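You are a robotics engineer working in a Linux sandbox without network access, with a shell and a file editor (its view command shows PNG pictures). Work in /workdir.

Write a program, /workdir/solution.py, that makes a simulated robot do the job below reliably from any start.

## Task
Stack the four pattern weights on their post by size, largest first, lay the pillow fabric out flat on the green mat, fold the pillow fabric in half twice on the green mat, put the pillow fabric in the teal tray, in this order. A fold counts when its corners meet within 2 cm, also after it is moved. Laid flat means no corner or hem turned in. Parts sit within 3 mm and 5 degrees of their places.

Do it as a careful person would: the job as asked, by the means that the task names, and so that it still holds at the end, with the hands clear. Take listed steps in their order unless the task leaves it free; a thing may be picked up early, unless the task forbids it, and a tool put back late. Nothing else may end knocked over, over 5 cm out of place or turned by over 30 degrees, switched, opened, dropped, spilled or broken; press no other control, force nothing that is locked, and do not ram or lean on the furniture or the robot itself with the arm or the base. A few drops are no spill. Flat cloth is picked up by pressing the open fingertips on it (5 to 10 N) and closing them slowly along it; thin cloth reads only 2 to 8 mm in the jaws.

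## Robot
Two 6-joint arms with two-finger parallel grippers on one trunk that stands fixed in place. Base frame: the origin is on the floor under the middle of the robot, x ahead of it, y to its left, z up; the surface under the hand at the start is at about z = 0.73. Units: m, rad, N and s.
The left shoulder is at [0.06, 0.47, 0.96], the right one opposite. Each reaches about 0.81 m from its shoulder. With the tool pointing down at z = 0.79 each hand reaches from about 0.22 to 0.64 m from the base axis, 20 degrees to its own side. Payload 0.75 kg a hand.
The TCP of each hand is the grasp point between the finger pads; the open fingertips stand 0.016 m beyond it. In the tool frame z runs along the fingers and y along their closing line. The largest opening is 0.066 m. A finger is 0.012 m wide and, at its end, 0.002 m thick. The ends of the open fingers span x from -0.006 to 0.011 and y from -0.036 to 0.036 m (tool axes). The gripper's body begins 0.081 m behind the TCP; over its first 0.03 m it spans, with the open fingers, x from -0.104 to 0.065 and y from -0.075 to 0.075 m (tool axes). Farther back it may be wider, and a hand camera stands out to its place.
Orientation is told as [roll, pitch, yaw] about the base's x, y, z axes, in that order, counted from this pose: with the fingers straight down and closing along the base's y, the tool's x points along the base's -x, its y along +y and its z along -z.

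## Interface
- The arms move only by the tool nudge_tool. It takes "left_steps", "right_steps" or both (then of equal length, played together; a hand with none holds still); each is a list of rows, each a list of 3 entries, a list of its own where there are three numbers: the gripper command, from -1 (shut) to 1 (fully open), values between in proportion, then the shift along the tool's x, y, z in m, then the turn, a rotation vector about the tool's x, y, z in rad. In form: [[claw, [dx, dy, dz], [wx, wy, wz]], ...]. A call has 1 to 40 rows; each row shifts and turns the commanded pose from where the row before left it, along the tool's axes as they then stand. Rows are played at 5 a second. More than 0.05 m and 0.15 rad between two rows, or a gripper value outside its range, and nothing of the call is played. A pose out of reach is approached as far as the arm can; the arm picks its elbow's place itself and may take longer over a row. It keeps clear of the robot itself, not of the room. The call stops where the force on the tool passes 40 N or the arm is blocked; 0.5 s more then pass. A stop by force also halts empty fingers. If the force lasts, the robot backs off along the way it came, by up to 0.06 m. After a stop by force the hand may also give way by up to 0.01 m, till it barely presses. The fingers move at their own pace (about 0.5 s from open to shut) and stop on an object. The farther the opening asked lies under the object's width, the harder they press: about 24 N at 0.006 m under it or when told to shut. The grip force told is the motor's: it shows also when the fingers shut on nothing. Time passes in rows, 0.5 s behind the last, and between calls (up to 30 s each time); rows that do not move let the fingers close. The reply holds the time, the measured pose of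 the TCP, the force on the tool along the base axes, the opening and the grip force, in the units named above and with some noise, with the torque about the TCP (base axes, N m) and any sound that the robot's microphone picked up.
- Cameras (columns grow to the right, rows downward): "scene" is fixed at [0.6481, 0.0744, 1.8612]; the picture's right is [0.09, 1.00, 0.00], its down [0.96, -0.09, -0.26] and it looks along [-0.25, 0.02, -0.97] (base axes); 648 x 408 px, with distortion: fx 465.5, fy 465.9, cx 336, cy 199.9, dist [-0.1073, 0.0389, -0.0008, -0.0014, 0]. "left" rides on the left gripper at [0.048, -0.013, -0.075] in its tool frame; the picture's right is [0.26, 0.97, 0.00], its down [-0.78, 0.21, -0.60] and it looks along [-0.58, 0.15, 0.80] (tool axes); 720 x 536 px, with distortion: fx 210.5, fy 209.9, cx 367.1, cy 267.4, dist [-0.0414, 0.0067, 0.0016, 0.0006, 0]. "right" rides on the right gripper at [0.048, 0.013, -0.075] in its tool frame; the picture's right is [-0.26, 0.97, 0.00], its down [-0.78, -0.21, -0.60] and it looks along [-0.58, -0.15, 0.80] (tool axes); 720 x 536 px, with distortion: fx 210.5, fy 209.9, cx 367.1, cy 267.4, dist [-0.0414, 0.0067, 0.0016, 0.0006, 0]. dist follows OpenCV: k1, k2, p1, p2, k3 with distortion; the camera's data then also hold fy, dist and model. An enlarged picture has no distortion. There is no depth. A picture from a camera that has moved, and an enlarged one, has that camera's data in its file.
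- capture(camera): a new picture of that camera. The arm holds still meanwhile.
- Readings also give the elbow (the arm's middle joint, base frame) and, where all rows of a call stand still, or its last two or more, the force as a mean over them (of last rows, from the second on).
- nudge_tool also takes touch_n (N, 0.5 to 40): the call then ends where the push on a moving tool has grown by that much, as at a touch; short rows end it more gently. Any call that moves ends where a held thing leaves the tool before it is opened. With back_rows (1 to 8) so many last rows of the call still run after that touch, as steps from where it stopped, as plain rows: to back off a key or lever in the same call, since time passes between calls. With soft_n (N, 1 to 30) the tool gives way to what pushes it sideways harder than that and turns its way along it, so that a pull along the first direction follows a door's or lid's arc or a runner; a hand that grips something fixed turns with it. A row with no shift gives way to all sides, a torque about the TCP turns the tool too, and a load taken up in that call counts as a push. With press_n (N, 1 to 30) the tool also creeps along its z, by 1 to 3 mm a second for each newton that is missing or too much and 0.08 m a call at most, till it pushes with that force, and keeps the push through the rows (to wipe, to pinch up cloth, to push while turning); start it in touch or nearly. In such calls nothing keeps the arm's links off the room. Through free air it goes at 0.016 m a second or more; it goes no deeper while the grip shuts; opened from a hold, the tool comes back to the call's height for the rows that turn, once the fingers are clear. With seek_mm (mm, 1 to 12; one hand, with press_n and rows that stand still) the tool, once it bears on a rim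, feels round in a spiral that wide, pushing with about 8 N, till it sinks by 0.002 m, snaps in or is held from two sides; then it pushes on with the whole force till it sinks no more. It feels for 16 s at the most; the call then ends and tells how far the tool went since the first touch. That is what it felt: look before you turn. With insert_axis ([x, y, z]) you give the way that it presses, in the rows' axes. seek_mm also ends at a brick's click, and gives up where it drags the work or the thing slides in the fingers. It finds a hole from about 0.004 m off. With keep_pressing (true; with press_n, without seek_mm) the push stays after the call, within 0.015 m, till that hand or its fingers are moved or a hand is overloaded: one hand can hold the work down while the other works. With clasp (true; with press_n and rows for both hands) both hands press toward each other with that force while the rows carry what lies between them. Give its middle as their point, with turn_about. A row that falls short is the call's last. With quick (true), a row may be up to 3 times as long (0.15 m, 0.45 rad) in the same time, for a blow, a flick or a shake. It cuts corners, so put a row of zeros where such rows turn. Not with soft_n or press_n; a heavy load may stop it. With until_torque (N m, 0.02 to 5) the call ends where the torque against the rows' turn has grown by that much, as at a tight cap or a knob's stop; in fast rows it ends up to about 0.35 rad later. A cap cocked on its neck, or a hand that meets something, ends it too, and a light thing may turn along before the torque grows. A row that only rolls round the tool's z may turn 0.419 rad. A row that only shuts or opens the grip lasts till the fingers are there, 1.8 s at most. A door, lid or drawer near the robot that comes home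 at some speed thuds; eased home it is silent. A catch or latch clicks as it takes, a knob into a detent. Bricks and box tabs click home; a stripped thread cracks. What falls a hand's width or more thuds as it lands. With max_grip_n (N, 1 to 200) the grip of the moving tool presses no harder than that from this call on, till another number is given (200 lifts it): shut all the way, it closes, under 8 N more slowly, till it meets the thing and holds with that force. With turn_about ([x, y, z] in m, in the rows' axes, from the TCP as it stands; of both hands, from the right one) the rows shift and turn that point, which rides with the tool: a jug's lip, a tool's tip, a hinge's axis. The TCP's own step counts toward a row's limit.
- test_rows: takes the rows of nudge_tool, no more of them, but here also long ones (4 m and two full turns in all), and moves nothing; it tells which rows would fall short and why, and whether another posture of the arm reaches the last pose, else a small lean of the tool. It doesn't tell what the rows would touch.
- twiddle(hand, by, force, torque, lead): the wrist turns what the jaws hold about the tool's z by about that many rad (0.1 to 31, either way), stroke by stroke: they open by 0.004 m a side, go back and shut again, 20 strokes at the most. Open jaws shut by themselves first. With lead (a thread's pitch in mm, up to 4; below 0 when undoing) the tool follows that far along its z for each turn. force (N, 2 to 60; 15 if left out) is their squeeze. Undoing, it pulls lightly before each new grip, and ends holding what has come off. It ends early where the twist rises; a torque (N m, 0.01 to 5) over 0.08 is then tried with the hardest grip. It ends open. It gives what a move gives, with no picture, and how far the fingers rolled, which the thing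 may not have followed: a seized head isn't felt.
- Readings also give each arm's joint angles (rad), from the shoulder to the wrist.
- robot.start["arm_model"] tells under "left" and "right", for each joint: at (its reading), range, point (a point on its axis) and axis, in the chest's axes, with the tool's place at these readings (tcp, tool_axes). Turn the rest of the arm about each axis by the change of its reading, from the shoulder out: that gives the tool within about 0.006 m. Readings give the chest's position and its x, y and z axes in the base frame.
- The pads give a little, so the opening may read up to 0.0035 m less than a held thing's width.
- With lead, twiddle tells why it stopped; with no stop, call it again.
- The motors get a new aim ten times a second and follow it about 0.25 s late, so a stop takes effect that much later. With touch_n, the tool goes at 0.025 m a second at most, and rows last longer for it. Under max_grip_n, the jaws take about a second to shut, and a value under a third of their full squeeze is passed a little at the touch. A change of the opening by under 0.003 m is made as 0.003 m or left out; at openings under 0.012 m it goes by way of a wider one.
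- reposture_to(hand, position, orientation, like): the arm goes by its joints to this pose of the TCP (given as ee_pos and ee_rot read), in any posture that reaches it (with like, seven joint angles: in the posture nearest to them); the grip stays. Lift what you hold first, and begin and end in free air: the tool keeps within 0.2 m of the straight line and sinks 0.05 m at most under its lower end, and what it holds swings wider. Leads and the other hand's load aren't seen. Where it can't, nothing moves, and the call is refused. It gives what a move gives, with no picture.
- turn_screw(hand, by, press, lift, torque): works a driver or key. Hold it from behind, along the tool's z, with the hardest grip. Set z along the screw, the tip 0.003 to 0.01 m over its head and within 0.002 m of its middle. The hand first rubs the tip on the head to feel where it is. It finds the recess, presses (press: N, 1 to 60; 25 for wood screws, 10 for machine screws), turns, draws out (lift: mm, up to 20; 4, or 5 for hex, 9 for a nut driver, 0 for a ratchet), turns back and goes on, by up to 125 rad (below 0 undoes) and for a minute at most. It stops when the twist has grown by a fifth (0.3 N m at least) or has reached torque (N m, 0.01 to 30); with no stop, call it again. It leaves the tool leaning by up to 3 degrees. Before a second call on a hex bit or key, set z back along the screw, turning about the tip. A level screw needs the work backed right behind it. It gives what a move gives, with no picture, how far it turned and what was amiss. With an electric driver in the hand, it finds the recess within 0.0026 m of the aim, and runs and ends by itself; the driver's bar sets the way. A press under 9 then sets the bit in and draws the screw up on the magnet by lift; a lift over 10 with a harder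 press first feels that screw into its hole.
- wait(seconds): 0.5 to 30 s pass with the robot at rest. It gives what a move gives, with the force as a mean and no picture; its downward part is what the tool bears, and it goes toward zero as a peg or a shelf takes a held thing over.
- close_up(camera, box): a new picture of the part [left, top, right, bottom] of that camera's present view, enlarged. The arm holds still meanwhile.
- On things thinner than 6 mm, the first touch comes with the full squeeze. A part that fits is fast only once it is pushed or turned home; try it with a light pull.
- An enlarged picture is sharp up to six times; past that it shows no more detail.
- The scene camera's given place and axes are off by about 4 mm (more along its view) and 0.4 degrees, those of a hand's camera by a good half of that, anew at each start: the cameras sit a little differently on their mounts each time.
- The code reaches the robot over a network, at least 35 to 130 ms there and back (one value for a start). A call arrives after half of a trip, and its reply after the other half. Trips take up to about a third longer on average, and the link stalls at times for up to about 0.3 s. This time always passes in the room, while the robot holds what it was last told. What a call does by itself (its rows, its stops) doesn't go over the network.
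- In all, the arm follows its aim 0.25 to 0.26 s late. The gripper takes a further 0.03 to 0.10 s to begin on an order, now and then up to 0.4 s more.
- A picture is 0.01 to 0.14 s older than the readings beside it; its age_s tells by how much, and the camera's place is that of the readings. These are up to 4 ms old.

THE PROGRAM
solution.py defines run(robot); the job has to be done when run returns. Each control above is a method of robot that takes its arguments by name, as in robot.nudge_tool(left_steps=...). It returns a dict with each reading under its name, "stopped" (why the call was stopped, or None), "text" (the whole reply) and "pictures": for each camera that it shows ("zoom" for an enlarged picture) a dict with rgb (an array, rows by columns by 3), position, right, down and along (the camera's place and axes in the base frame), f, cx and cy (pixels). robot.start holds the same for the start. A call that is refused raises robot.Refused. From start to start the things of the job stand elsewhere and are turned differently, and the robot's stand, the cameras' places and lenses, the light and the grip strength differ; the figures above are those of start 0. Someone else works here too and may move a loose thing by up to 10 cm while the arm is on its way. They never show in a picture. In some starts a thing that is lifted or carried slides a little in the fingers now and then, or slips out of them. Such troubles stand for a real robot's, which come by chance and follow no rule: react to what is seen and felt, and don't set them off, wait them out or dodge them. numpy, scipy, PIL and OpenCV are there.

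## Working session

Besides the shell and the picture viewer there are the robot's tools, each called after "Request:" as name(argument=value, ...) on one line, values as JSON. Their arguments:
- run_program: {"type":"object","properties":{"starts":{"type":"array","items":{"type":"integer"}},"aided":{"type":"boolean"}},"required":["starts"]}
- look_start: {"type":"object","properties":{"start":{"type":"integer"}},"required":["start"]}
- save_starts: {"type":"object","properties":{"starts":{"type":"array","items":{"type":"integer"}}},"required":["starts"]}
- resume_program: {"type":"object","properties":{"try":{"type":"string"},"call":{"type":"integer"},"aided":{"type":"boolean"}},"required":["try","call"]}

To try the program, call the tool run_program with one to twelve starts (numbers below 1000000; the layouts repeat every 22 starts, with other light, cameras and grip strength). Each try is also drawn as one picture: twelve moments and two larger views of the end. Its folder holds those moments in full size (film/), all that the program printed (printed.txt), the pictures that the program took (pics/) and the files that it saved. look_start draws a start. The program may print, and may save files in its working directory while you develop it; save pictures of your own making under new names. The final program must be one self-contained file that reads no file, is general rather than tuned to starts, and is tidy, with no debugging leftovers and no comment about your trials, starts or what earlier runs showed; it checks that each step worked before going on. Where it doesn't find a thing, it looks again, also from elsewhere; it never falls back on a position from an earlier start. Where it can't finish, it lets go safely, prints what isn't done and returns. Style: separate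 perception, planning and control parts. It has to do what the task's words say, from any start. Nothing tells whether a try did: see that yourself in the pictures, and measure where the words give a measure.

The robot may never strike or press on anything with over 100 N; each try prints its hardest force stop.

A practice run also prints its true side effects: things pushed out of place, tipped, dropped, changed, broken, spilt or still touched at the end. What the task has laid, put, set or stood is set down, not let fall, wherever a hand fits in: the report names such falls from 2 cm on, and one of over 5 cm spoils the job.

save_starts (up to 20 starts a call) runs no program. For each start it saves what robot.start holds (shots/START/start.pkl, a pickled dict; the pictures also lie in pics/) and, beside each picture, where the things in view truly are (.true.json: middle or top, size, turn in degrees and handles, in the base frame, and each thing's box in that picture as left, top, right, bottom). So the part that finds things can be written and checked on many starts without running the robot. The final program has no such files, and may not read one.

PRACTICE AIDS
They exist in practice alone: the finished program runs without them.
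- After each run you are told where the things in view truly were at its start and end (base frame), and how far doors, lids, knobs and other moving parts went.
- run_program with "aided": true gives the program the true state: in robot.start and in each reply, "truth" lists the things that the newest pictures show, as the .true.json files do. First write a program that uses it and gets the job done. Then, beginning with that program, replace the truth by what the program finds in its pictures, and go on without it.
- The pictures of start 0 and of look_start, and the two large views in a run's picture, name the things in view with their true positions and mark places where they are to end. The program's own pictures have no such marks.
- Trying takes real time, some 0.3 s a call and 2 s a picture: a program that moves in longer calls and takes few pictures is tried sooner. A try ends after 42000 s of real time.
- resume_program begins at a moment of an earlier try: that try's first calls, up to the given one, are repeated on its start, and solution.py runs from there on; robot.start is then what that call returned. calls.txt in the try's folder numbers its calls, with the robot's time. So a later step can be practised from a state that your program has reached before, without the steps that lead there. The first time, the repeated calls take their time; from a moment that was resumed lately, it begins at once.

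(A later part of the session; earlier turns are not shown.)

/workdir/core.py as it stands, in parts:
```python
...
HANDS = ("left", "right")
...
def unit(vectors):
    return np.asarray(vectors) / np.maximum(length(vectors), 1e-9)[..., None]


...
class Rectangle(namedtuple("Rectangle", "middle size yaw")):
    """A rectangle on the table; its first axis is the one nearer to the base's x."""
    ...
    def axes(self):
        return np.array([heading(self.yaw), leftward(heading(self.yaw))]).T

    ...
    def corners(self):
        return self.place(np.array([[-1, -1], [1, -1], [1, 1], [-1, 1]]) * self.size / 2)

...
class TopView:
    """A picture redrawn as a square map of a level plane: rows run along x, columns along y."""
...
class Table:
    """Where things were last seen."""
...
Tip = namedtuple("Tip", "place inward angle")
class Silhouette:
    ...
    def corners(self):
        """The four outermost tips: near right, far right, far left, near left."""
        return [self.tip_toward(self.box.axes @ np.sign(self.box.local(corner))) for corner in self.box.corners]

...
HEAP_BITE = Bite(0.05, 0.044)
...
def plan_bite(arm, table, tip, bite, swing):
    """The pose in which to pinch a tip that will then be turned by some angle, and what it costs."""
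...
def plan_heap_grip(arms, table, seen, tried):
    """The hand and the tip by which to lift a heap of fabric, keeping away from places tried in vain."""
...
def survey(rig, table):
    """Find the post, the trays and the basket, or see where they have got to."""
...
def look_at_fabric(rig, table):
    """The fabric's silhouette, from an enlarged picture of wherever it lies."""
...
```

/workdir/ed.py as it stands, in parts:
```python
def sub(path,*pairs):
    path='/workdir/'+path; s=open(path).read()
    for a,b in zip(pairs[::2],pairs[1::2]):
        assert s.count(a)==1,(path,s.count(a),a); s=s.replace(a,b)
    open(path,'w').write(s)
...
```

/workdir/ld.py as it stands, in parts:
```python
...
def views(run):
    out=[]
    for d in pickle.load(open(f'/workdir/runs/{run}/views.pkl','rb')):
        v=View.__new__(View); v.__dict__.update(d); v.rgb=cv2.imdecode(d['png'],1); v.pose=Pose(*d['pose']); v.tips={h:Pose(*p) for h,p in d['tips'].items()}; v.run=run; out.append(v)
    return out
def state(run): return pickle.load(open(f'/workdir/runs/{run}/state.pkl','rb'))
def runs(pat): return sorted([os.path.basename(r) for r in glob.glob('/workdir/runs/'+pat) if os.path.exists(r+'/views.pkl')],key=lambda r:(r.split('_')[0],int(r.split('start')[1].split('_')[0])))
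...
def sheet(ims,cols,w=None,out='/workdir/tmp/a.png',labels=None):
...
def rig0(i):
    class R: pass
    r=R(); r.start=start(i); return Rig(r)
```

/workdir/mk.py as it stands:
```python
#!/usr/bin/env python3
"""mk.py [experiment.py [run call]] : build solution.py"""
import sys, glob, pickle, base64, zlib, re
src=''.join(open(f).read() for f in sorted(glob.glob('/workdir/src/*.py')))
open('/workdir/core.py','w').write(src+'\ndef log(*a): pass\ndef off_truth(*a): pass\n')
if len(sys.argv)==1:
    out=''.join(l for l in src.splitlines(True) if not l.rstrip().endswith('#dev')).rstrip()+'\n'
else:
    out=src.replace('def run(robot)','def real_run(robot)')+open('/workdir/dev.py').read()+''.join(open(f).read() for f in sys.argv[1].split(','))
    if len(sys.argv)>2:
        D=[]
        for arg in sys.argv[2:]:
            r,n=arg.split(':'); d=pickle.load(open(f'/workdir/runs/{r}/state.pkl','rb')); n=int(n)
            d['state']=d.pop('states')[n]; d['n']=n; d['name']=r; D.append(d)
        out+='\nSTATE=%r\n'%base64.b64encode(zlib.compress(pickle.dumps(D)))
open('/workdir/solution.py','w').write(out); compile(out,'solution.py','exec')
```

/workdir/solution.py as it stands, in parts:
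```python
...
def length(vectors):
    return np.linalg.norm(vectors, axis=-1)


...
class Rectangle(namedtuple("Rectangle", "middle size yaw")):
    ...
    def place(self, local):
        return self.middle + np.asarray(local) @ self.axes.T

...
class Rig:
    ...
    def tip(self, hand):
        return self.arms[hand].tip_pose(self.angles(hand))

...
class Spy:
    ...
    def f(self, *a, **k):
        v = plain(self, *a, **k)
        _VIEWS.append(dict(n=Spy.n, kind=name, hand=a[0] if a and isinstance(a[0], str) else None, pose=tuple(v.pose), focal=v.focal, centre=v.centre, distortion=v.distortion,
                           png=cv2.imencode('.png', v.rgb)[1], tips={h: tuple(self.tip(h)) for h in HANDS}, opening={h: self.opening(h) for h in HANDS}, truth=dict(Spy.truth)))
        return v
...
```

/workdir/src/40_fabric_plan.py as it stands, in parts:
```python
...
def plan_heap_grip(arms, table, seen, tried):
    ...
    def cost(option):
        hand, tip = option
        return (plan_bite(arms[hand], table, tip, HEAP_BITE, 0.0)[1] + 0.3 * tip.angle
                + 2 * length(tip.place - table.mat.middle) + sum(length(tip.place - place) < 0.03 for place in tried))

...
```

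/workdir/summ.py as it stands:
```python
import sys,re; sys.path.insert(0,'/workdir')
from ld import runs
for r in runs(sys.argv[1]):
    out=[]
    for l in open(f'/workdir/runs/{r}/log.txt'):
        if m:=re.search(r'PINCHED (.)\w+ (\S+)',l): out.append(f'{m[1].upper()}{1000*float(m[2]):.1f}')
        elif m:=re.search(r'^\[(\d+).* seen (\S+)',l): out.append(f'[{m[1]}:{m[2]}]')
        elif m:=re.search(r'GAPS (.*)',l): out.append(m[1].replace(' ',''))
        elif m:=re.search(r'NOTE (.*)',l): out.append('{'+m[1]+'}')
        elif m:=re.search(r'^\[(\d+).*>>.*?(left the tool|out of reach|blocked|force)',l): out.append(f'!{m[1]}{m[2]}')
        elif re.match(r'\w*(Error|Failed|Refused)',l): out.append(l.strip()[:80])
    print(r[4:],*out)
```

```bash
cd /workdir; cat > tmp/heap.py <<'E'
import sys; sys.path.insert(0,'/workdir')
from ld import *
import core; core.fab=lambda:None
ims=[]
for r in runs('018*'):
    V=views(r); rig=rig0(int(r[9:])); tb=Table(Rectangle(*state(r)['keep']['mat']))
    for h in HANDS: rig.arms[h].errors=state(r)['errors'][h]
    sv=[v for v in V if v.kind=='scene_view']
    class R: 
        def scene_view(s,a=None): return sv[2] if a is None else sv[3]
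    survey(R(),tb); S=look_at_fabric(R(),tb); h,tip=plan_heap_grip(rig.arms,tb,S,[])
    print(r,round(S.area,4),[(round(plan_bite(rig.arms['left'],tb,Tip(t.place,unit(S.middle-t.place),0),HEAP_BITE,0)[1],2).item(),round(t.angle,1)) for t in S.corners()])
    t=TopView(sv[3],S.middle,0.16,0.001,0.008); im=t.rgb.copy(); px=lambda p:np.int32((p-t.origin)/t.step)[...,::-1]
    cv2.polylines(im,[px(S.rim)],1,(0,255,0)); P=plan_bite(rig.arms[h],tb,tip,HEAP_BITE,0)[0]
    cv2.polylines(im,[px(P.point[:2]+np.outer([-.022,.022],P.axes[:2,1]))],0,(0,0,255),3); ims.append(im)
sheet(ims,6)
E
python3 tmp/heap.py
```

```text
018_start0 0.031 [(0.57, 1.9), (0.24, 1.9), (12.96, 1.2), (1.49, 1.0)]
018_start1 0.038 [(0.26, 1.7), (0.27, 1.8), (0.41, 1.6), (0.94, 1.4)]
018_start2 0.0341 [(0.95, 1.9), (0.65, 2.5), (18.26, 1.3), (1.39, 1.2)]
018_start3 0.0335 [(0.1, 1.9), (0.4, 1.5), (13.84, 1.1), (0.97, 1.3)]
018_start4 0.0367 [(0.16, 1.9), (0.15, 1.9), (1.0, 1.3), (0.97, 1.3)]
018_start5 0.0354 [(0.47, 1.9), (0.65, 1.6), (13.78, 1.3), (1.17, 1.3)]
018_start7 0.0359 [(0.1, 1.9), (0.28, 1.7), (0.89, 1.4), (0.71, 1.3)]
018_start8 0.0361 [(1.2, 1.6), (0.44, 1.8), (1.95, 1.5), (0.82, 1.1)]
018_start10 0.034 [(0.03, 1.9), (0.32, 1.6), (1.71, 1.2), (0.47, 1.3)]
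018_start13 0.0365 [(0.1, 2.0), (0.24, 1.8), (0.85, 1.3), (1.13, 1.1)]
018_start16 0.0353 [(0.67, 1.9), (0.72, 2.3), (14.61, 1.3), (1.58, 1.1)]
018_start18 0.0344 [(0.08, 1.9), (0.17, 1.7), (1.27, 1.2), (0.91, 1.3)]
```

View /workdir/tmp/a.png

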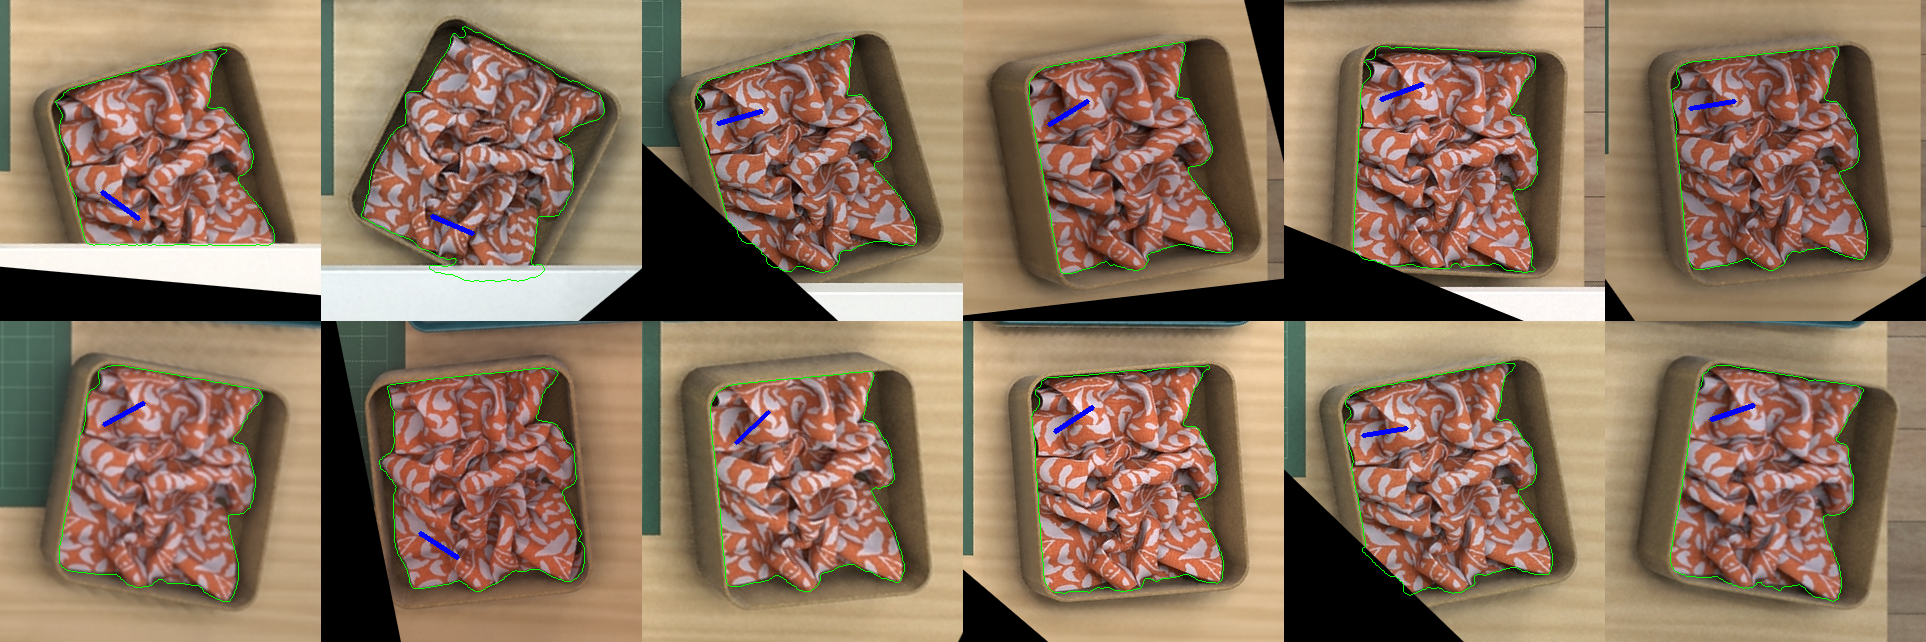

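```bash
cd /workdir; python3 - <<'E'
from ed import *
sub('src/40_fabric_plan.py','''        return (plan_bite(arms[hand], table, tip, HEAP_BITE, 0.0)[1] + 0.3 * tip.angle
                + 2 * length(tip.place - table.mat.middle) + sum(length(tip.place - place) < 0.03 for place in tried))''',
'''        return (0.2 * plan_bite(arms[hand], table, tip, HEAP_BITE, 0.0)[1] + 0.3 * tip.angle + tip.place[0]
                + 2 * length(tip.place - table.mat.middle) + 0.3 * sum(length(tip.place - place) < 0.03 for place in tried))''')
E
./mk.py e19.py; cat > tmp/names.py <<'E'
import ast,sys,builtins,symtable
src=open('/workdir/solution.py').read(); top=symtable.symtable(src,'s','exec')
defined={s.get_name() for s in top.get_symbols() if s.is_assigned() or s.is_imported() or s.is_namespace()}|set(dir(builtins)); used=set()
def walk(t):
    for s in t.get_symbols():
        if s.is_referenced() and (s.is_global() or t is top):
            used.add(s.get_name())
            if s.get_name() not in defined: print('undefined',s.get_name(),'in',t.get_name())
        elif t is not top and t.get_type()=='function' and s.is_local() and not s.is_referenced() and s.get_name() not in('_','self') and not any(c.lookup(s.get_name()).is_free() for c in t.get_children() if s.get_name() in c.get_identifiers()): print('unused',s.get_name(),'in',t.get_name())
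    for c in t.get_children(): walk(c)
walk(top); print('never used:',sorted(defined-used-set(dir(builtins))))
attrs={n.attr for n in ast.walk(ast.parse(src)) if isinstance(n,ast.Attribute)}
print('methods unused:',[f.name for c in ast.walk(ast.parse(src)) if isinstance(c,ast.ClassDef) for f in c.body if isinstance(f,ast.FunctionDef) and f.name not in attrs and not f.name.startswith('__')])
E
python3 tmp/names.py
```

```text
unused least_area in patches
unused .0 in genexpr
unused waves in phases
unused .0 in genexpr
unused .0 in genexpr
unused .0 in genexpr
unused .0 in genexpr
unused .0 in genexpr
unused run in find_rim
unused .0 in genexpr
unused .0 in genexpr
unused run in __init__
unused .0 in genexpr
unused .0 in genexpr
unused .0 in genexpr
unused lowest in overreach
unused opening in hand_shape
unused .0 in genexpr
unused .0 in genexpr
unused .0 in genexpr
unused .0 in genexpr
unused spot in held_across
unused ahead in held_across
unused span in held_across
unused height in held_across
unused chest in __init__
unused rest in move
unused .0 in genexpr
unused rest in set_jaws
unused jaw_rows in play
unused .0 in genexpr
unused stroke in brush_off
unused .0 in genexpr
unused .0 in genexpr
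unused view in seek_weight
unused .0 in genexpr
unused .0 in genexpr
unused aside in draw_out
unused spot in set_down
unused places in set_down
unused .0 in genexpr
undefined SCOOPED in lay_afresh
unused end in lay_afresh
unused .0 in genexpr
unused short in lay_over
unused height in lay_over
unused extra in fold_lengthwise
undefined PREFER in lambda
undefined STATE in restore
unused real in restore
unused rig in variant
unused D in gaps
unused .0 in genexpr
never used: ['restore', 'run', 'stack_weights', 'true_obstacles']
methods unused: []
```

Request:
run_program(starts=[0,1,2,3,4,5,8,7,10,13,16,18], aided=true)

```text
start 0: the program ran to its end; ended at 617 s after 420 calls; force stops 0; side effects: none; picture: runs/024_start0/film.png
truly, at the start (base frame, m): weight post middle [0.554, -0.252, 0.772], turned 93.0 degrees; large pattern weight middle [0.424, -0.294, 0.744], turned -69.0 degrees; medium pattern weight middle [0.313, -0.263, 0.744], turned -69.0 degrees; small pattern weight middle [0.332, -0.328, 0.744], turned -79.0 degrees; tiny pattern weight middle [0.396, -0.222, 0.744], turned -69.0 degrees; pillow fabric middle [0.685, 0.479, 0.753], its own corners [[0.739, 0.59, 0.745], [0.573, 0.54, 0.739], [0.615, 0.371, 0.739], [0.809, 0.431, 0.747]], 27% lying open; green mat top [0.475, 0.075, 0.73], turned 90.0 degrees; fabric tray top [0.39, 0.48, 0.734], turned -93.0 degrees; pattern weight tray middle [0.369, -0.283, 0.736], turned -69.0 degrees; teal tray middle [0.39, 0.48, 0.75], turned -93.0 degrees
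truly, at the end (base frame, m): weight post middle [0.561, -0.304, 0.772], turned 93.0 degrees; large pattern weight middle [0.424, -0.294, 0.744], turned -69.0 degrees; medium pattern weight middle [0.313, -0.264, 0.744], turned -69.0 degrees; small pattern weight middle [0.332, -0.328, 0.744], turned -79.0 degrees; tiny pattern weight middle [0.396, -0.222, 0.744], turned -69.0 degrees; pillow fabric middle [0.406, -0.088, 0.746], its own corners [[0.34, -0.158, 0.756], [0.432, 0.037, 0.731], [0.368, -0.105, 0.73], [0.427, -0.117, 0.751]], 22% lying open; green mat top [0.475, 0.075, 0.73], turned 90.0 degrees; fabric tray top [0.39, 0.48, 0.734], turned -93.0 degrees; pattern weight tray middle [0.369, -0.283, 0.736], turned -69.0 degrees; teal tray middle [0.39, 0.48, 0.75], turned -93.0 degrees

start 1: the program ran to its end; ended at 588 s after 422 calls; force stops 0; side effects: none; picture: runs/024_start1/film.png
truly, at the start (base frame, m): weight post middle [0.565, -0.33, 0.772], turned -36.0 degrees; large pattern weight middle [0.407, -0.416, 0.744], turned -94.0 degrees; medium pattern weight middle [0.318, -0.342, 0.744], turned -94.0 degrees; small pattern weight middle [0.332, -0.428, 0.744], turned -92.0 degrees; tiny pattern weight middle [0.412, -0.339, 0.744], turned -94.0 degrees; pillow fabric middle [0.647, 0.384, 0.753], its own corners [[0.761, 0.43, 0.745], [0.605, 0.505, 0.739], [0.523, 0.352, 0.739], [0.706, 0.266, 0.747]], 28% lying open; green mat top [0.475, -0.025, 0.73], turned 90.0 degrees; fabric tray top [0.37, 0.328, 0.734], turned -85.0 degrees; pattern weight tray middle [0.362, -0.383, 0.736], turned -94.0 degrees; teal tray middle [0.37, 0.328, 0.75], turned -85.0 degrees
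truly, at the end (base frame, m): weight post middle [0.565, -0.33, 0.772], turned -36.0 degrees; large pattern weight middle [0.407, -0.416, 0.744], turned -94.0 degrees; medium pattern weight middle [0.318, -0.342, 0.744], turned -94.0 degrees; small pattern weight middle [0.332, -0.428, 0.744], turned -92.0 degrees; tiny pattern weight middle [0.412, -0.339, 0.744], turned -94.0 degrees; pillow fabric middle [0.632, -0.193, 0.747], its own corners [[0.749, -0.22, 0.731], [0.503, -0.04, 0.731], [0.516, -0.309, 0.747], [0.652, -0.296, 0.731]], 35% lying open; green mat top [0.475, -0.025, 0.73], turned 90.0 degrees; fabric tray top [0.37, 0.328, 0.734], turned -85.0 degrees

start 2: the program ran to its end; ended at 598 s after 406 calls; force stops 0; side effects: none; picture: runs/024_start2/film.png
truly, at the start (base frame, m): weight post middle [0.533, -0.404, 0.772], turned 109.0 degrees; large pattern weight middle [0.398, -0.451, 0.744], turned -98.0 degrees; medium pattern weight middle [0.315, -0.371, 0.744], turned -98.0 degrees; small pattern weight middle [0.305, -0.449, 0.744], turned -98.0 degrees; tiny pattern weight middle [0.409, -0.375, 0.744], turned -98.0 degrees; pillow fabric middle [0.696, 0.342, 0.753], its own corners [[0.748, 0.454, 0.745], [0.583, 0.402, 0.739], [0.628, 0.234, 0.739], [0.82, 0.296, 0.747]], 27% lying open; green mat top [0.475, -0.025, 0.73], turned 90.0 degrees; fabric tray top [0.383, 0.321, 0.734], turned -81.0 degrees; pattern weight tray middle [0.356, -0.415, 0.736], turned -98.0 degrees; teal tray middle [0.383, 0.321, 0.75], turned -81.0 degrees
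truly, at the end (base frame, m): weight post middle [0.533, -0.404, 0.772], turned 109.0 degrees; large pattern weight middle [0.398, -0.451, 0.744], turned -98.0 degrees; medium pattern weight middle [0.315, -0.371, 0.744], turned -98.0 degrees; small pattern weight middle [0.305, -0.449, 0.744], turned -98.0 degrees; tiny pattern weight middle [0.409, -0.375, 0.744], turned -98.0 degrees; pillow fabric middle [0.419, -0.139, 0.742], its own corners [[0.461, -0.277, 0.752], [0.47, -0.113, 0.73], [0.358, -0.015, 0.742], [0.433, -0.248, 0.731]], 34% lying open; green mat top [0.475, -0.025, 0.73], turned 90.0 degrees; fabric tray top [0.382, 0.328, 0.734], turned -80.0 degrees; teal tray middle [0.382, 0.328, 0.75], turned -80.0 degrees; pattern weight tray middle [0.356, -0.415, 0.736], turned -98.0 degrees

start 3: the program ran to its end; ended at 600 s after 401 calls; force stops 0; side effects: none; picture: runs/024_start3/film.png
truly, at the start (base frame, m): weight post middle [0.569, -0.28, 0.772], turned -178.0 degrees; large pattern weight middle [0.437, -0.342, 0.744], turned -105.0 degrees; medium pattern weight middle [0.365, -0.253, 0.744], turned -105.0 degrees; small pattern weight middle [0.331, -0.317, 0.744], turned -63.0 degrees; tiny pattern weight middle [0.457, -0.268, 0.744], turned -105.0 degrees; pillow fabric middle [0.679, 0.483, 0.753], its own corners [[0.743, 0.588, 0.745], [0.573, 0.554, 0.739], [0.599, 0.382, 0.739], [0.798, 0.424, 0.747]], 28% lying open; green mat top [0.475, 0.075, 0.73], turned 90.0 degrees; fabric tray top [0.384, 0.413, 0.734], turned -91.0 degrees; teal tray middle [0.384, 0.413, 0.75], turned -91.0 degrees; pattern weight tray middle [0.399, -0.301, 0.736], turned -105.0 degrees; remnant basket middle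 [0.681, 0.48, 0.76], turned -80.0 degrees
truly, at the end (base frame, m): weight post middle [0.569, -0.28, 0.772], turned -178.0 degrees; large pattern weight middle [0.437, -0.342, 0.744], turned -105.0 degrees; medium pattern weight middle [0.365, -0.253, 0.744], turned -105.0 degrees; small pattern weight middle [0.331, -0.317, 0.744], turned -63.0 degrees; tiny pattern weight middle [0.457, -0.268, 0.744], turned -105.0 degrees; pillow fabric middle [0.404, -0.106, 0.745], its own corners [[0.398, 0.063, 0.731], [0.47, -0.144, 0.731], [0.511, -0.157, 0.744], [0.451, 0.012, 0.756]], 23% lying open; green mat top [0.475, 0.075, 0.73], turned 90.0 degrees; fabric tray top [0.384, 0.413, 0.734], turned -91.0 degrees; pattern weight tray middle [0.399, -0.301, 0.736], turned -105.0 degrees; teal tray middle [0.384, 0.413, 0.75], turned -91.0 degrees

start 4: the program ran to its end; ended at 584 s after 387 calls; force stops 0; side effects: none; picture: runs/024_start4/film.png
truly, at the start (base frame, m): weight post middle [0.562, -0.352, 0.772], turned 2.0 degrees; large pattern weight middle [0.422, -0.427, 0.744], turned 68.0 degrees; medium pattern weight middle [0.327, -0.363, 0.744], turned -77.0 degrees; small pattern weight middle [0.344, -0.439, 0.744], turned -77.0 degrees; tiny pattern weight middle [0.415, -0.334, 0.744], turned -77.0 degrees; pillow fabric middle [0.63, 0.399, 0.753], its own corners [[0.716, 0.488, 0.745], [0.543, 0.493, 0.739], [0.53, 0.319, 0.739], [0.733, 0.315, 0.747]], 27% lying open; green mat top [0.475, -0.025, 0.73], turned 90.0 degrees; fabric tray top [0.368, 0.356, 0.734], turned -88.0 degrees; teal tray middle [0.368, 0.356, 0.75], turned -88.0 degrees; pattern weight tray middle [0.38, -0.39, 0.736], turned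 -77.0 degrees
truly, at the end (base frame, m): weight post middle [0.562, -0.352, 0.772], turned 2.0 degrees; large pattern weight middle [0.422, -0.427, 0.744], turned 68.0 degrees; medium pattern weight middle [0.327, -0.363, 0.744], turned -77.0 degrees; small pattern weight middle [0.344, -0.439, 0.744], turned -77.0 degrees; tiny pattern weight middle [0.415, -0.334, 0.744], turned -77.0 degrees; pillow fabric middle [0.378, 0.098, 0.748], its own corners [[0.398, 0.202, 0.745], [0.405, -0.03, 0.732], [0.493, 0.031, 0.731], [0.417, 0.153, 0.765]], 24% lying open; green mat top [0.475, -0.025, 0.73], turned 90.0 degrees; fabric tray top [0.368, 0.356, 0.734], turned -88.0 degrees; teal tray middle [0.368, 0.356, 0.75], turned -88.0 degrees; pattern weight tray middle [0.38, -0.39, 0.736], turned -77.0 degrees

start 5: the program ran to its end; ended at 581 s after 398 calls; force stops 2, the hardest at 45 N; side effects: none; picture: runs/024_start5/film.png
truly, at the start (base frame, m): weight post middle [0.574, -0.277, 0.772], turned -60.0 degrees; large pattern weight middle [0.427, -0.377, 0.744], turned -82.0 degrees; medium pattern weight middle [0.344, -0.328, 0.744], turned -149.0 degrees; small pattern weight middle [0.337, -0.4, 0.744], turned -82.0 degrees; tiny pattern weight middle [0.419, -0.289, 0.744], turned 31.0 degrees; pillow fabric middle [0.681, 0.433, 0.753], its own corners [[0.752, 0.534, 0.745], [0.58, 0.512, 0.739], [0.595, 0.338, 0.739], [0.795, 0.366, 0.747]], 27% lying open; green mat top [0.475, 0.025, 0.73], turned 90.0 degrees; fabric tray top [0.385, 0.411, 0.734], turned -86.0 degrees; pattern weight tray middle [0.377, -0.354, 0.736], turned -82.0 degrees
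truly, at the end (base frame, m): weight post middle [0.574, -0.277, 0.772], turned -60.0 degrees; large pattern weight middle [0.427, -0.377, 0.744], turned -82.0 degrees; medium pattern weight middle [0.344, -0.328, 0.744], turned -149.0 degrees; small pattern weight middle [0.337, -0.4, 0.744], turned -82.0 degrees; tiny pattern weight middle [0.419, -0.289, 0.744], turned 31.0 degrees; pillow fabric middle [0.443, 0.085, 0.742], its own corners [[0.404, -0.081, 0.733], [0.441, 0.174, 0.731], [0.41, 0.244, 0.753], [0.403, -0.058, 0.732]], 30% lying open; green mat top [0.475, 0.025, 0.73], turned 90.0 degrees; fabric tray top [0.385, 0.411, 0.734], turned -86.0 degrees; pattern weight tray middle [0.377, -0.354, 0.736], turned -82.0 degrees; teal tray middle [0.385, 0.411, 0.75], turned -86.0 degrees

start 8: the program ran to its end; ended at 561 s after 420 calls; force stops 3, the hardest at 56 N; side effects: none; picture: runs/024_start8/film.png
truly, at the start (base frame, m): weight post middle [0.56, -0.364, 0.772], turned -36.0 degrees; large pattern weight middle [0.422, -0.431, 0.744], turned -90.0 degrees; medium pattern weight middle [0.329, -0.364, 0.744], turned -90.0 degrees; small pattern weight middle [0.329, -0.442, 0.744], turned -90.0 degrees; tiny pattern weight middle [0.407, -0.353, 0.744], turned -172.0 degrees; pillow fabric middle [0.647, 0.311, 0.753], its own corners [[0.718, 0.412, 0.745], [0.546, 0.39, 0.739], [0.56, 0.217, 0.739], [0.761, 0.244, 0.747]], 28% lying open; green mat top [0.475, -0.025, 0.73], turned 90.0 degrees; fabric tray top [0.398, 0.363, 0.734], turned -87.0 degrees; pattern weight tray middle [0.375, -0.401, 0.736], turned -90.0 degrees
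truly, at the end (base frame, m): weight post middle [0.56, -0.364, 0.772], turned -36.0 degrees; large pattern weight middle [0.422, -0.431, 0.744], turned -90.0 degrees; medium pattern weight middle [0.329, -0.364, 0.744], turned -90.0 degrees; small pattern weight middle [0.329, -0.442, 0.744], turned -90.0 degrees; tiny pattern weight middle [0.407, -0.353, 0.744], turned -172.0 degrees; pillow fabric middle [0.363, -0.249, 0.749], its own corners [[0.401, -0.183, 0.732], [0.384, -0.162, 0.731], [0.419, -0.179, 0.74], [0.45, -0.207, 0.731]], 20% lying open; green mat top [0.475, -0.025, 0.73], turned 90.0 degrees; fabric tray top [0.398, 0.363, 0.734], turned -87.0 degrees; pattern weight tray middle [0.375, -0.401, 0.736], turned -90.0 degrees

start 7: the program ran to its end; ended at 563 s after 407 calls; force stops 0; side effects: none; picture: runs/024_start7/film.png
truly, at the start (base frame, m): weight post middle [0.573, -0.366, 0.772], turned 131.0 degrees; large pattern weight middle [0.403, -0.447, 0.744], turned -94.0 degrees; medium pattern weight middle [0.324, -0.37, 0.744], turned 111.0 degrees; small pattern weight middle [0.325, -0.443, 0.744], turned 1.0 degrees; tiny pattern weight middle [0.408, -0.371, 0.744], turned -94.0 degrees; pillow fabric middle [0.65, 0.318, 0.753], its own corners [[0.746, 0.395, 0.745], [0.574, 0.422, 0.739], [0.54, 0.251, 0.739], [0.741, 0.222, 0.747]], 27% lying open; green mat top [0.475, -0.025, 0.73], turned 90.0 degrees; fabric tray top [0.394, 0.366, 0.734], turned -94.0 degrees; pattern weight tray middle [0.358, -0.414, 0.736], turned -94.0 degrees; teal tray middle [0.394, 0.366, 0.75], turned -94.0 degrees; remnant basket middle [0.65, 0.315, 0.76], turned -100.0 degrees
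truly, at the end (base frame, m): weight post middle [0.573, -0.366, 0.772], turned 131.0 degrees; large pattern weight middle [0.403, -0.447, 0.744], turned -94.0 degrees; medium pattern weight middle [0.324, -0.37, 0.744], turned 111.0 degrees; small pattern weight middle [0.325, -0.443, 0.744], turned 1.0 degrees; tiny pattern weight middle [0.408, -0.371, 0.744], turned -94.0 degrees; pillow fabric middle [0.425, -0.137, 0.741], its own corners [[0.297, -0.132, 0.758], [0.482, 0.035, 0.731], [0.46, -0.096, 0.74], [0.401, -0.24, 0.731]], 34% lying open; green mat top [0.475, -0.025, 0.73], turned 90.0 degrees; fabric tray top [0.394, 0.366, 0.734], turned -94.0 degrees; teal tray middle [0.394, 0.366, 0.75], turned -94.0 degrees; pattern weight tray middle [0.358, -0.414, 0.736], turned -94.0 degrees

start 10: the program ran to its end; ended at 595 s after 389 calls; force stops 3, the hardest at 48 N; side effects: none; picture: runs/024_start10/film.png
truly, at the start (base frame, m): weight post middle [0.583, -0.274, 0.772], turned 79.0 degrees; large pattern weight middle [0.467, -0.388, 0.744], turned -84.0 degrees; medium pattern weight middle [0.367, -0.329, 0.744], turned -84.0 degrees; small pattern weight middle [0.375, -0.407, 0.744], turned -84.0 degrees; tiny pattern weight middle [0.477, -0.314, 0.744], turned 145.0 degrees; pillow fabric middle [0.664, 0.413, 0.753], its own corners [[0.736, 0.513, 0.745], [0.564, 0.493, 0.739], [0.577, 0.319, 0.739], [0.778, 0.345, 0.747]], 27% lying open; green mat top [0.525, 0.025, 0.73], turned 90.0 degrees; fabric tray top [0.407, 0.382, 0.734], turned -88.0 degrees; teal tray middle [0.407, 0.382, 0.75], turned -88.0 degrees; pattern weight tray middle [0.417, -0.363, 0.736], turned -84.0 degrees
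truly, at the end (base frame, m): weight post middle [0.583, -0.274, 0.772], turned 79.0 degrees; large pattern weight middle [0.467, -0.388, 0.744], turned -84.0 degrees; medium pattern weight middle [0.367, -0.329, 0.744], turned -84.0 degrees; small pattern weight middle [0.375, -0.407, 0.744], turned -84.0 degrees; tiny pattern weight middle [0.477, -0.314, 0.744], turned 145.0 degrees; pillow fabric middle [0.45, -0.142, 0.744], its own corners [[0.351, -0.025, 0.745], [0.447, -0.162, 0.739], [0.452, -0.226, 0.748], [0.492, -0.095, 0.73]], 26% lying open; green mat top [0.525, 0.025, 0.73], turned 90.0 degrees; fabric tray top [0.407, 0.386, 0.734], turned -87.0 degrees; pattern weight tray middle [0.417, -0.363, 0.736], turned -84.0 degrees; teal tray middle [0.407, 0.386, 0.75], turned -87.0 degrees

start 13: the program ran to its end; ended at 582 s after 477 calls; force stops 0; side effects: none; picture: runs/024_start13/film.png
truly, at the start (base frame, m): weight post middle [0.573, -0.384, 0.772], turned 38.0 degrees; large pattern weight middle [0.407, -0.437, 0.744], turned -86.0 degrees; medium pattern weight middle [0.309, -0.376, 0.744], turned -86.0 degrees; small pattern weight middle [0.315, -0.454, 0.744], turned -86.0 degrees; tiny pattern weight middle [0.401, -0.36, 0.744], turned -86.0 degrees; pillow fabric middle [0.607, 0.377, 0.753], its own corners [[0.681, 0.475, 0.745], [0.509, 0.459, 0.739], [0.518, 0.285, 0.739], [0.719, 0.306, 0.747]], 27% lying open; green mat top [0.475, -0.025, 0.73], turned 90.0 degrees; fabric tray top [0.357, 0.369, 0.734], turned -91.0 degrees; teal tray middle [0.357, 0.369, 0.75], turned -91.0 degrees; pattern weight tray middle [0.358, -0.41, 0.736], turned -86.0 degrees
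truly, at the end (base frame, m): weight post middle [0.573, -0.384, 0.772], turned 38.0 degrees; large pattern weight middle [0.407, -0.437, 0.744], turned -86.0 degrees; medium pattern weight middle [0.309, -0.376, 0.744], turned -86.0 degrees; small pattern weight middle [0.315, -0.454, 0.744], turned -86.0 degrees; tiny pattern weight middle [0.401, -0.36, 0.744], turned -86.0 degrees; pillow fabric middle [0.436, -0.123, 0.745], its own corners [[0.401, 0.036, 0.731], [0.456, -0.224, 0.757], [0.481, -0.123, 0.74], [0.428, -0.042, 0.731]], 27% lying open; green mat top [0.475, -0.025, 0.73], turned 90.0 degrees; fabric tray top [0.357, 0.369, 0.734], turned -91.0 degrees; pattern weight tray middle [0.358, -0.41, 0.736], turned -86.0 degrees

start 16: the program ran to its end; ended at 844 s after 566 calls; force stops 0; side effects: none; picture: runs/024_start16/film.png
truly, at the start (base frame, m): weight post middle [0.544, -0.306, 0.772], turned 114.0 degrees; large pattern weight middle [0.413, -0.442, 0.744], turned -95.0 degrees; medium pattern weight middle [0.327, -0.365, 0.744], turned -95.0 degrees; small pattern weight middle [0.32, -0.443, 0.744], turned -95.0 degrees; tiny pattern weight middle [0.398, -0.353, 0.744], turned 51.0 degrees; pillow fabric middle [0.684, 0.364, 0.753], its own corners [[0.747, 0.47, 0.745], [0.577, 0.434, 0.739], [0.606, 0.262, 0.739], [0.804, 0.306, 0.747]], 27% lying open; green mat top [0.475, -0.025, 0.73], turned 90.0 degrees; fabric tray top [0.37, 0.356, 0.734], turned -90.0 degrees; teal tray middle [0.37, 0.356, 0.75], turned -90.0 degrees; pattern weight tray middle [0.369, -0.407, 0.736], turned -95.0 degrees
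truly, at the end (base frame, m): weight post middle [0.544, -0.306, 0.772], turned 114.0 degrees; large pattern weight middle [0.413, -0.442, 0.744], turned -95.0 degrees; medium pattern weight middle [0.327, -0.365, 0.744], turned -95.0 degrees; small pattern weight middle [0.32, -0.443, 0.744], turned -95.0 degrees; tiny pattern weight middle [0.398, -0.353, 0.744], turned 51.0 degrees; pillow fabric middle [0.547, -0.043, 0.733], its own corners [[0.433, -0.281, 0.733], [0.395, 0.128, 0.741], [0.59, 0.17, 0.737], [0.617, -0.218, 0.745]], 78% lying open; green mat top [0.475, -0.025, 0.73], turned 90.0 degrees; fabric tray top [0.37, 0.356, 0.734], turned -90.0 degrees; remnant basket middle [0.686, 0.361, 0.76], turned -79.0 degrees; teal tray middle [0.37, 0.356, 0.75], turned -90.0 degrees; pattern weight tray middle [0.369, -0.407, 0.736], turned -95.0 degrees

start 18: the program ran to its end; ended at 568 s after 410 calls; force stops 0; side effects: none; picture: runs/024_start18/film.png
truly, at the start (base frame, m): weight post middle [0.583, -0.378, 0.772], turned -35.0 degrees; large pattern weight middle [0.452, -0.415, 0.744], turned -93.0 degrees; medium pattern weight middle [0.366, -0.35, 0.744], turned 42.0 degrees; small pattern weight middle [0.359, -0.421, 0.744], turned -93.0 degrees; tiny pattern weight middle [0.456, -0.338, 0.744], turned -93.0 degrees; pillow fabric middle [0.634, 0.409, 0.753], its own corners [[0.729, 0.487, 0.745], [0.557, 0.511, 0.739], [0.525, 0.34, 0.739], [0.726, 0.314, 0.747]], 27% lying open; green mat top [0.475, -0.025, 0.73], turned 90.0 degrees; fabric tray top [0.378, 0.379, 0.734], turned -94.0 degrees; pattern weight tray middle [0.407, -0.383, 0.736], turned -93.0 degrees
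truly, at the end (base frame, m): weight post middle [0.583, -0.378, 0.772], turned -35.0 degrees; large pattern weight middle [0.452, -0.415, 0.744], turned -93.0 degrees; medium pattern weight middle [0.366, -0.35, 0.744], turned 42.0 degrees; small pattern weight middle [0.359, -0.421, 0.744], turned -93.0 degrees; tiny pattern weight middle [0.456, -0.338, 0.744], turned -93.0 degrees; pillow fabric middle [0.387, -0.155, 0.743], its own corners [[0.473, -0.22, 0.731], [0.367, -0.058, 0.732], [0.351, -0.048, 0.731], [0.43, -0.236, 0.74]], 28% lying open; green mat top [0.475, -0.025, 0.73], turned 90.0 degrees; fabric tray top [0.378, 0.379, 0.734], turned -94.0 degrees; teal tray middle [0.378, 0.379, 0.75], turned -94.0 degrees; pattern weight tray middle [0.407, -0.383, 0.736], turned -93.0 degrees
```

```bash
cd /workdir && ls src && wc -l src/* && python3 summ.py '024*' | cut -c1-260 | head -220
```

```text
00_head.py
10_view.py
15_things.py
20_fabric_view.py
30_arm.py
35_reach.py
38_weight_plan.py
40_fabric_plan.py
50_rig.py
55_hands.py
60_calib.py
65_weights.py
75_fabric.py
80_fold.py
  132 src/00_head.py
  191 src/10_view.py
  119 src/15_things.py
  113 src/20_fabric_view.py
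  115 src/30_arm.py
   59 src/35_reach.py
   26 src/38_weight_plan.py
   98 src/40_fabric_plan.py
  170 src/50_rig.py
   97 src/55_hands.py
   55 src/60_calib.py
  140 src/65_weights.py
  165 src/75_fabric.py
   83 src/80_fold.py
 1563 total
start0 [40:0.0308] [173,174,203,173,251,260] {SSSS 17 -262} L2.2 !49left the tool [54:0.0233] R2.7 {chord 0.18} [69:0.0332] L3.9 {chord 0.28} [87:0.0209] R3.4 {chord 0.19} {MISHAP the fabric does not hang out to its length} [105:0.0336] [242,61,88,114,190,133]
start1 [40:0.0375] [173,173,202,172,250,259] {SSSb 18 -272} L3.4 [51:0.015] !59left the tool R2.0 {chord 0.19} !63out of reach [71:0.0533] L2.7 {chord 0.37} {l3:439 r3:16} !83out of reach [88:0.0503] {MISHAP a tip of the fabric is out of reach} !89out of reach
start2 [40:0.0354] [173,173,201,173,250,259] {SSSS 15 -234} L2.7 [53:0.031] {MISHAP the fabric has slipped from the fingers} [60:0.0226] [37,39,101,123,57,95] {bbbS 6 -23} L3.4 [72:0.0266] {MISHAP the fabric has slipped from the fingers} [79:0.0214] [55,105,78
start3 [40:0.0334] [173,173,203,172,251,259] {bSSS 17 -271} L3.0 [51:0.0358] R2.7 {chord 0.24} [67:0.0359] L3.5 {chord 0.34} {l2:12 r0:42} [81:0.0655] R2.5 {chord 0.31} {l2:12 r3:25} [97:0.0608] [262,205,365,295,455,200] {Sbbb 35 40} !103left the tool R2.0 [11
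start4 [40:0.0369] [173,174,203,173,251,260] {bbSS 25 -272} L3.2 [53:0.0331] {MISHAP a tip of the fabric is out of reach} [60:0.0302] [194,25,221,42,179,236] {SSbb 9 -4} L2.2 !69left the tool [74:0.0357] R2.5 {chord 0.31} [92:0.0328] L2.2 {chord 0.27} [108:0.0
start5 [40:0.0354] [173,174,202,173,251,260] {SSSS 13 -257} L2.2 !50left the tool !53left the tool [56:0.0324] {MISHAP a tip of the fabric is out of reach} [64:0.0329] [114,29,91,56,123,96] {SSbb 7 -7} L2.2 [77:0.0375] R3.6 {chord 0.22} [94:0.0326] L2.9 {chord
start7 [40:0.0357] [174,174,203,173,251,260] {SbSS 15 -188} L2.9 [54:0.0401] R1.7 {chord 0.24} [71:0.0402] L2.5 {chord 0.35} {l2:34 r0:8} [86:0.0657] R1.9 {chord 0.16} {l2:46 r1:26} !95left the tool [103:0.0586] [240,192,73,25,48,263] {SSbb 11 -30} R2.1 [115:0
start8 [40:0.036] [173,173,202,173,251,260] {SSbS 19 -180} L3.5 [54:0.0318] R2.3 {chord 0.26} [72:0.0419] L2.8 {chord 0.36} {l2:16 r0:15} [86:0.0644] R2.1 {chord 0.33} {l2:21 r3:22} [102:0.1238] [408,229,399,295,495,463] {SSbb 10 14} {relay 1 0} R2.3 L2.1 {l1:
start10 [40:0.0337] [173,174,202,173,250,260] {bSSS 17 -239} L3.6 [53:0.0278] {MISHAP a tip of the fabric is out of reach} [60:0.0259] [76,144,169,21,182,81] {SbbS 12 -21} L2.9 [72:0.0275] R2.0 {chord 0.16} !83force [87:0.0356] L2.5 {chord 0.33} [104:0.0359] R
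start13 [40:0.0365] [172,174,202,173,250,259] {bbSS 24 -249} L2.5 [51:0.0408] R2.0 {chord 0.27} [68:0.0447] L1.8 {chord 0.31} [86:0.0561] R2.5 {chord 0.31} {MISHAP the fabric does not hang out to its length} [105:0.0518] [26,140,326,239,126,226] {Sbbb 13 -19} 
start16 [40:0.0359] [173,174,202,173,251,260] {SSSS 14 -246} L3.2 [54:0.0395] R2.6 {chord 0.25} [71:0.0451] L3.0 {chord 0.28} [87:0.042] R2.7 {chord 0.32} {MISHAP the fabric does not hang out to its length} [107:0.0406] [332,112,117,205,320,142] {bSbb 30 -30} 
start18 [40:0.0344] [173,173,202,173,251,259] {bbSS 16 -281} L3.0 [52:0.033] R3.3 {chord 0.20} [70:0.0215] L3.0 {chord 0.26} [85:0.0434] R9.2 {chord 0.29} {MISHAP the fabric does not hang out to its length} [104:0.0397] [158,68,292,83,210,236] {bbSb 0 -18} R1.
```

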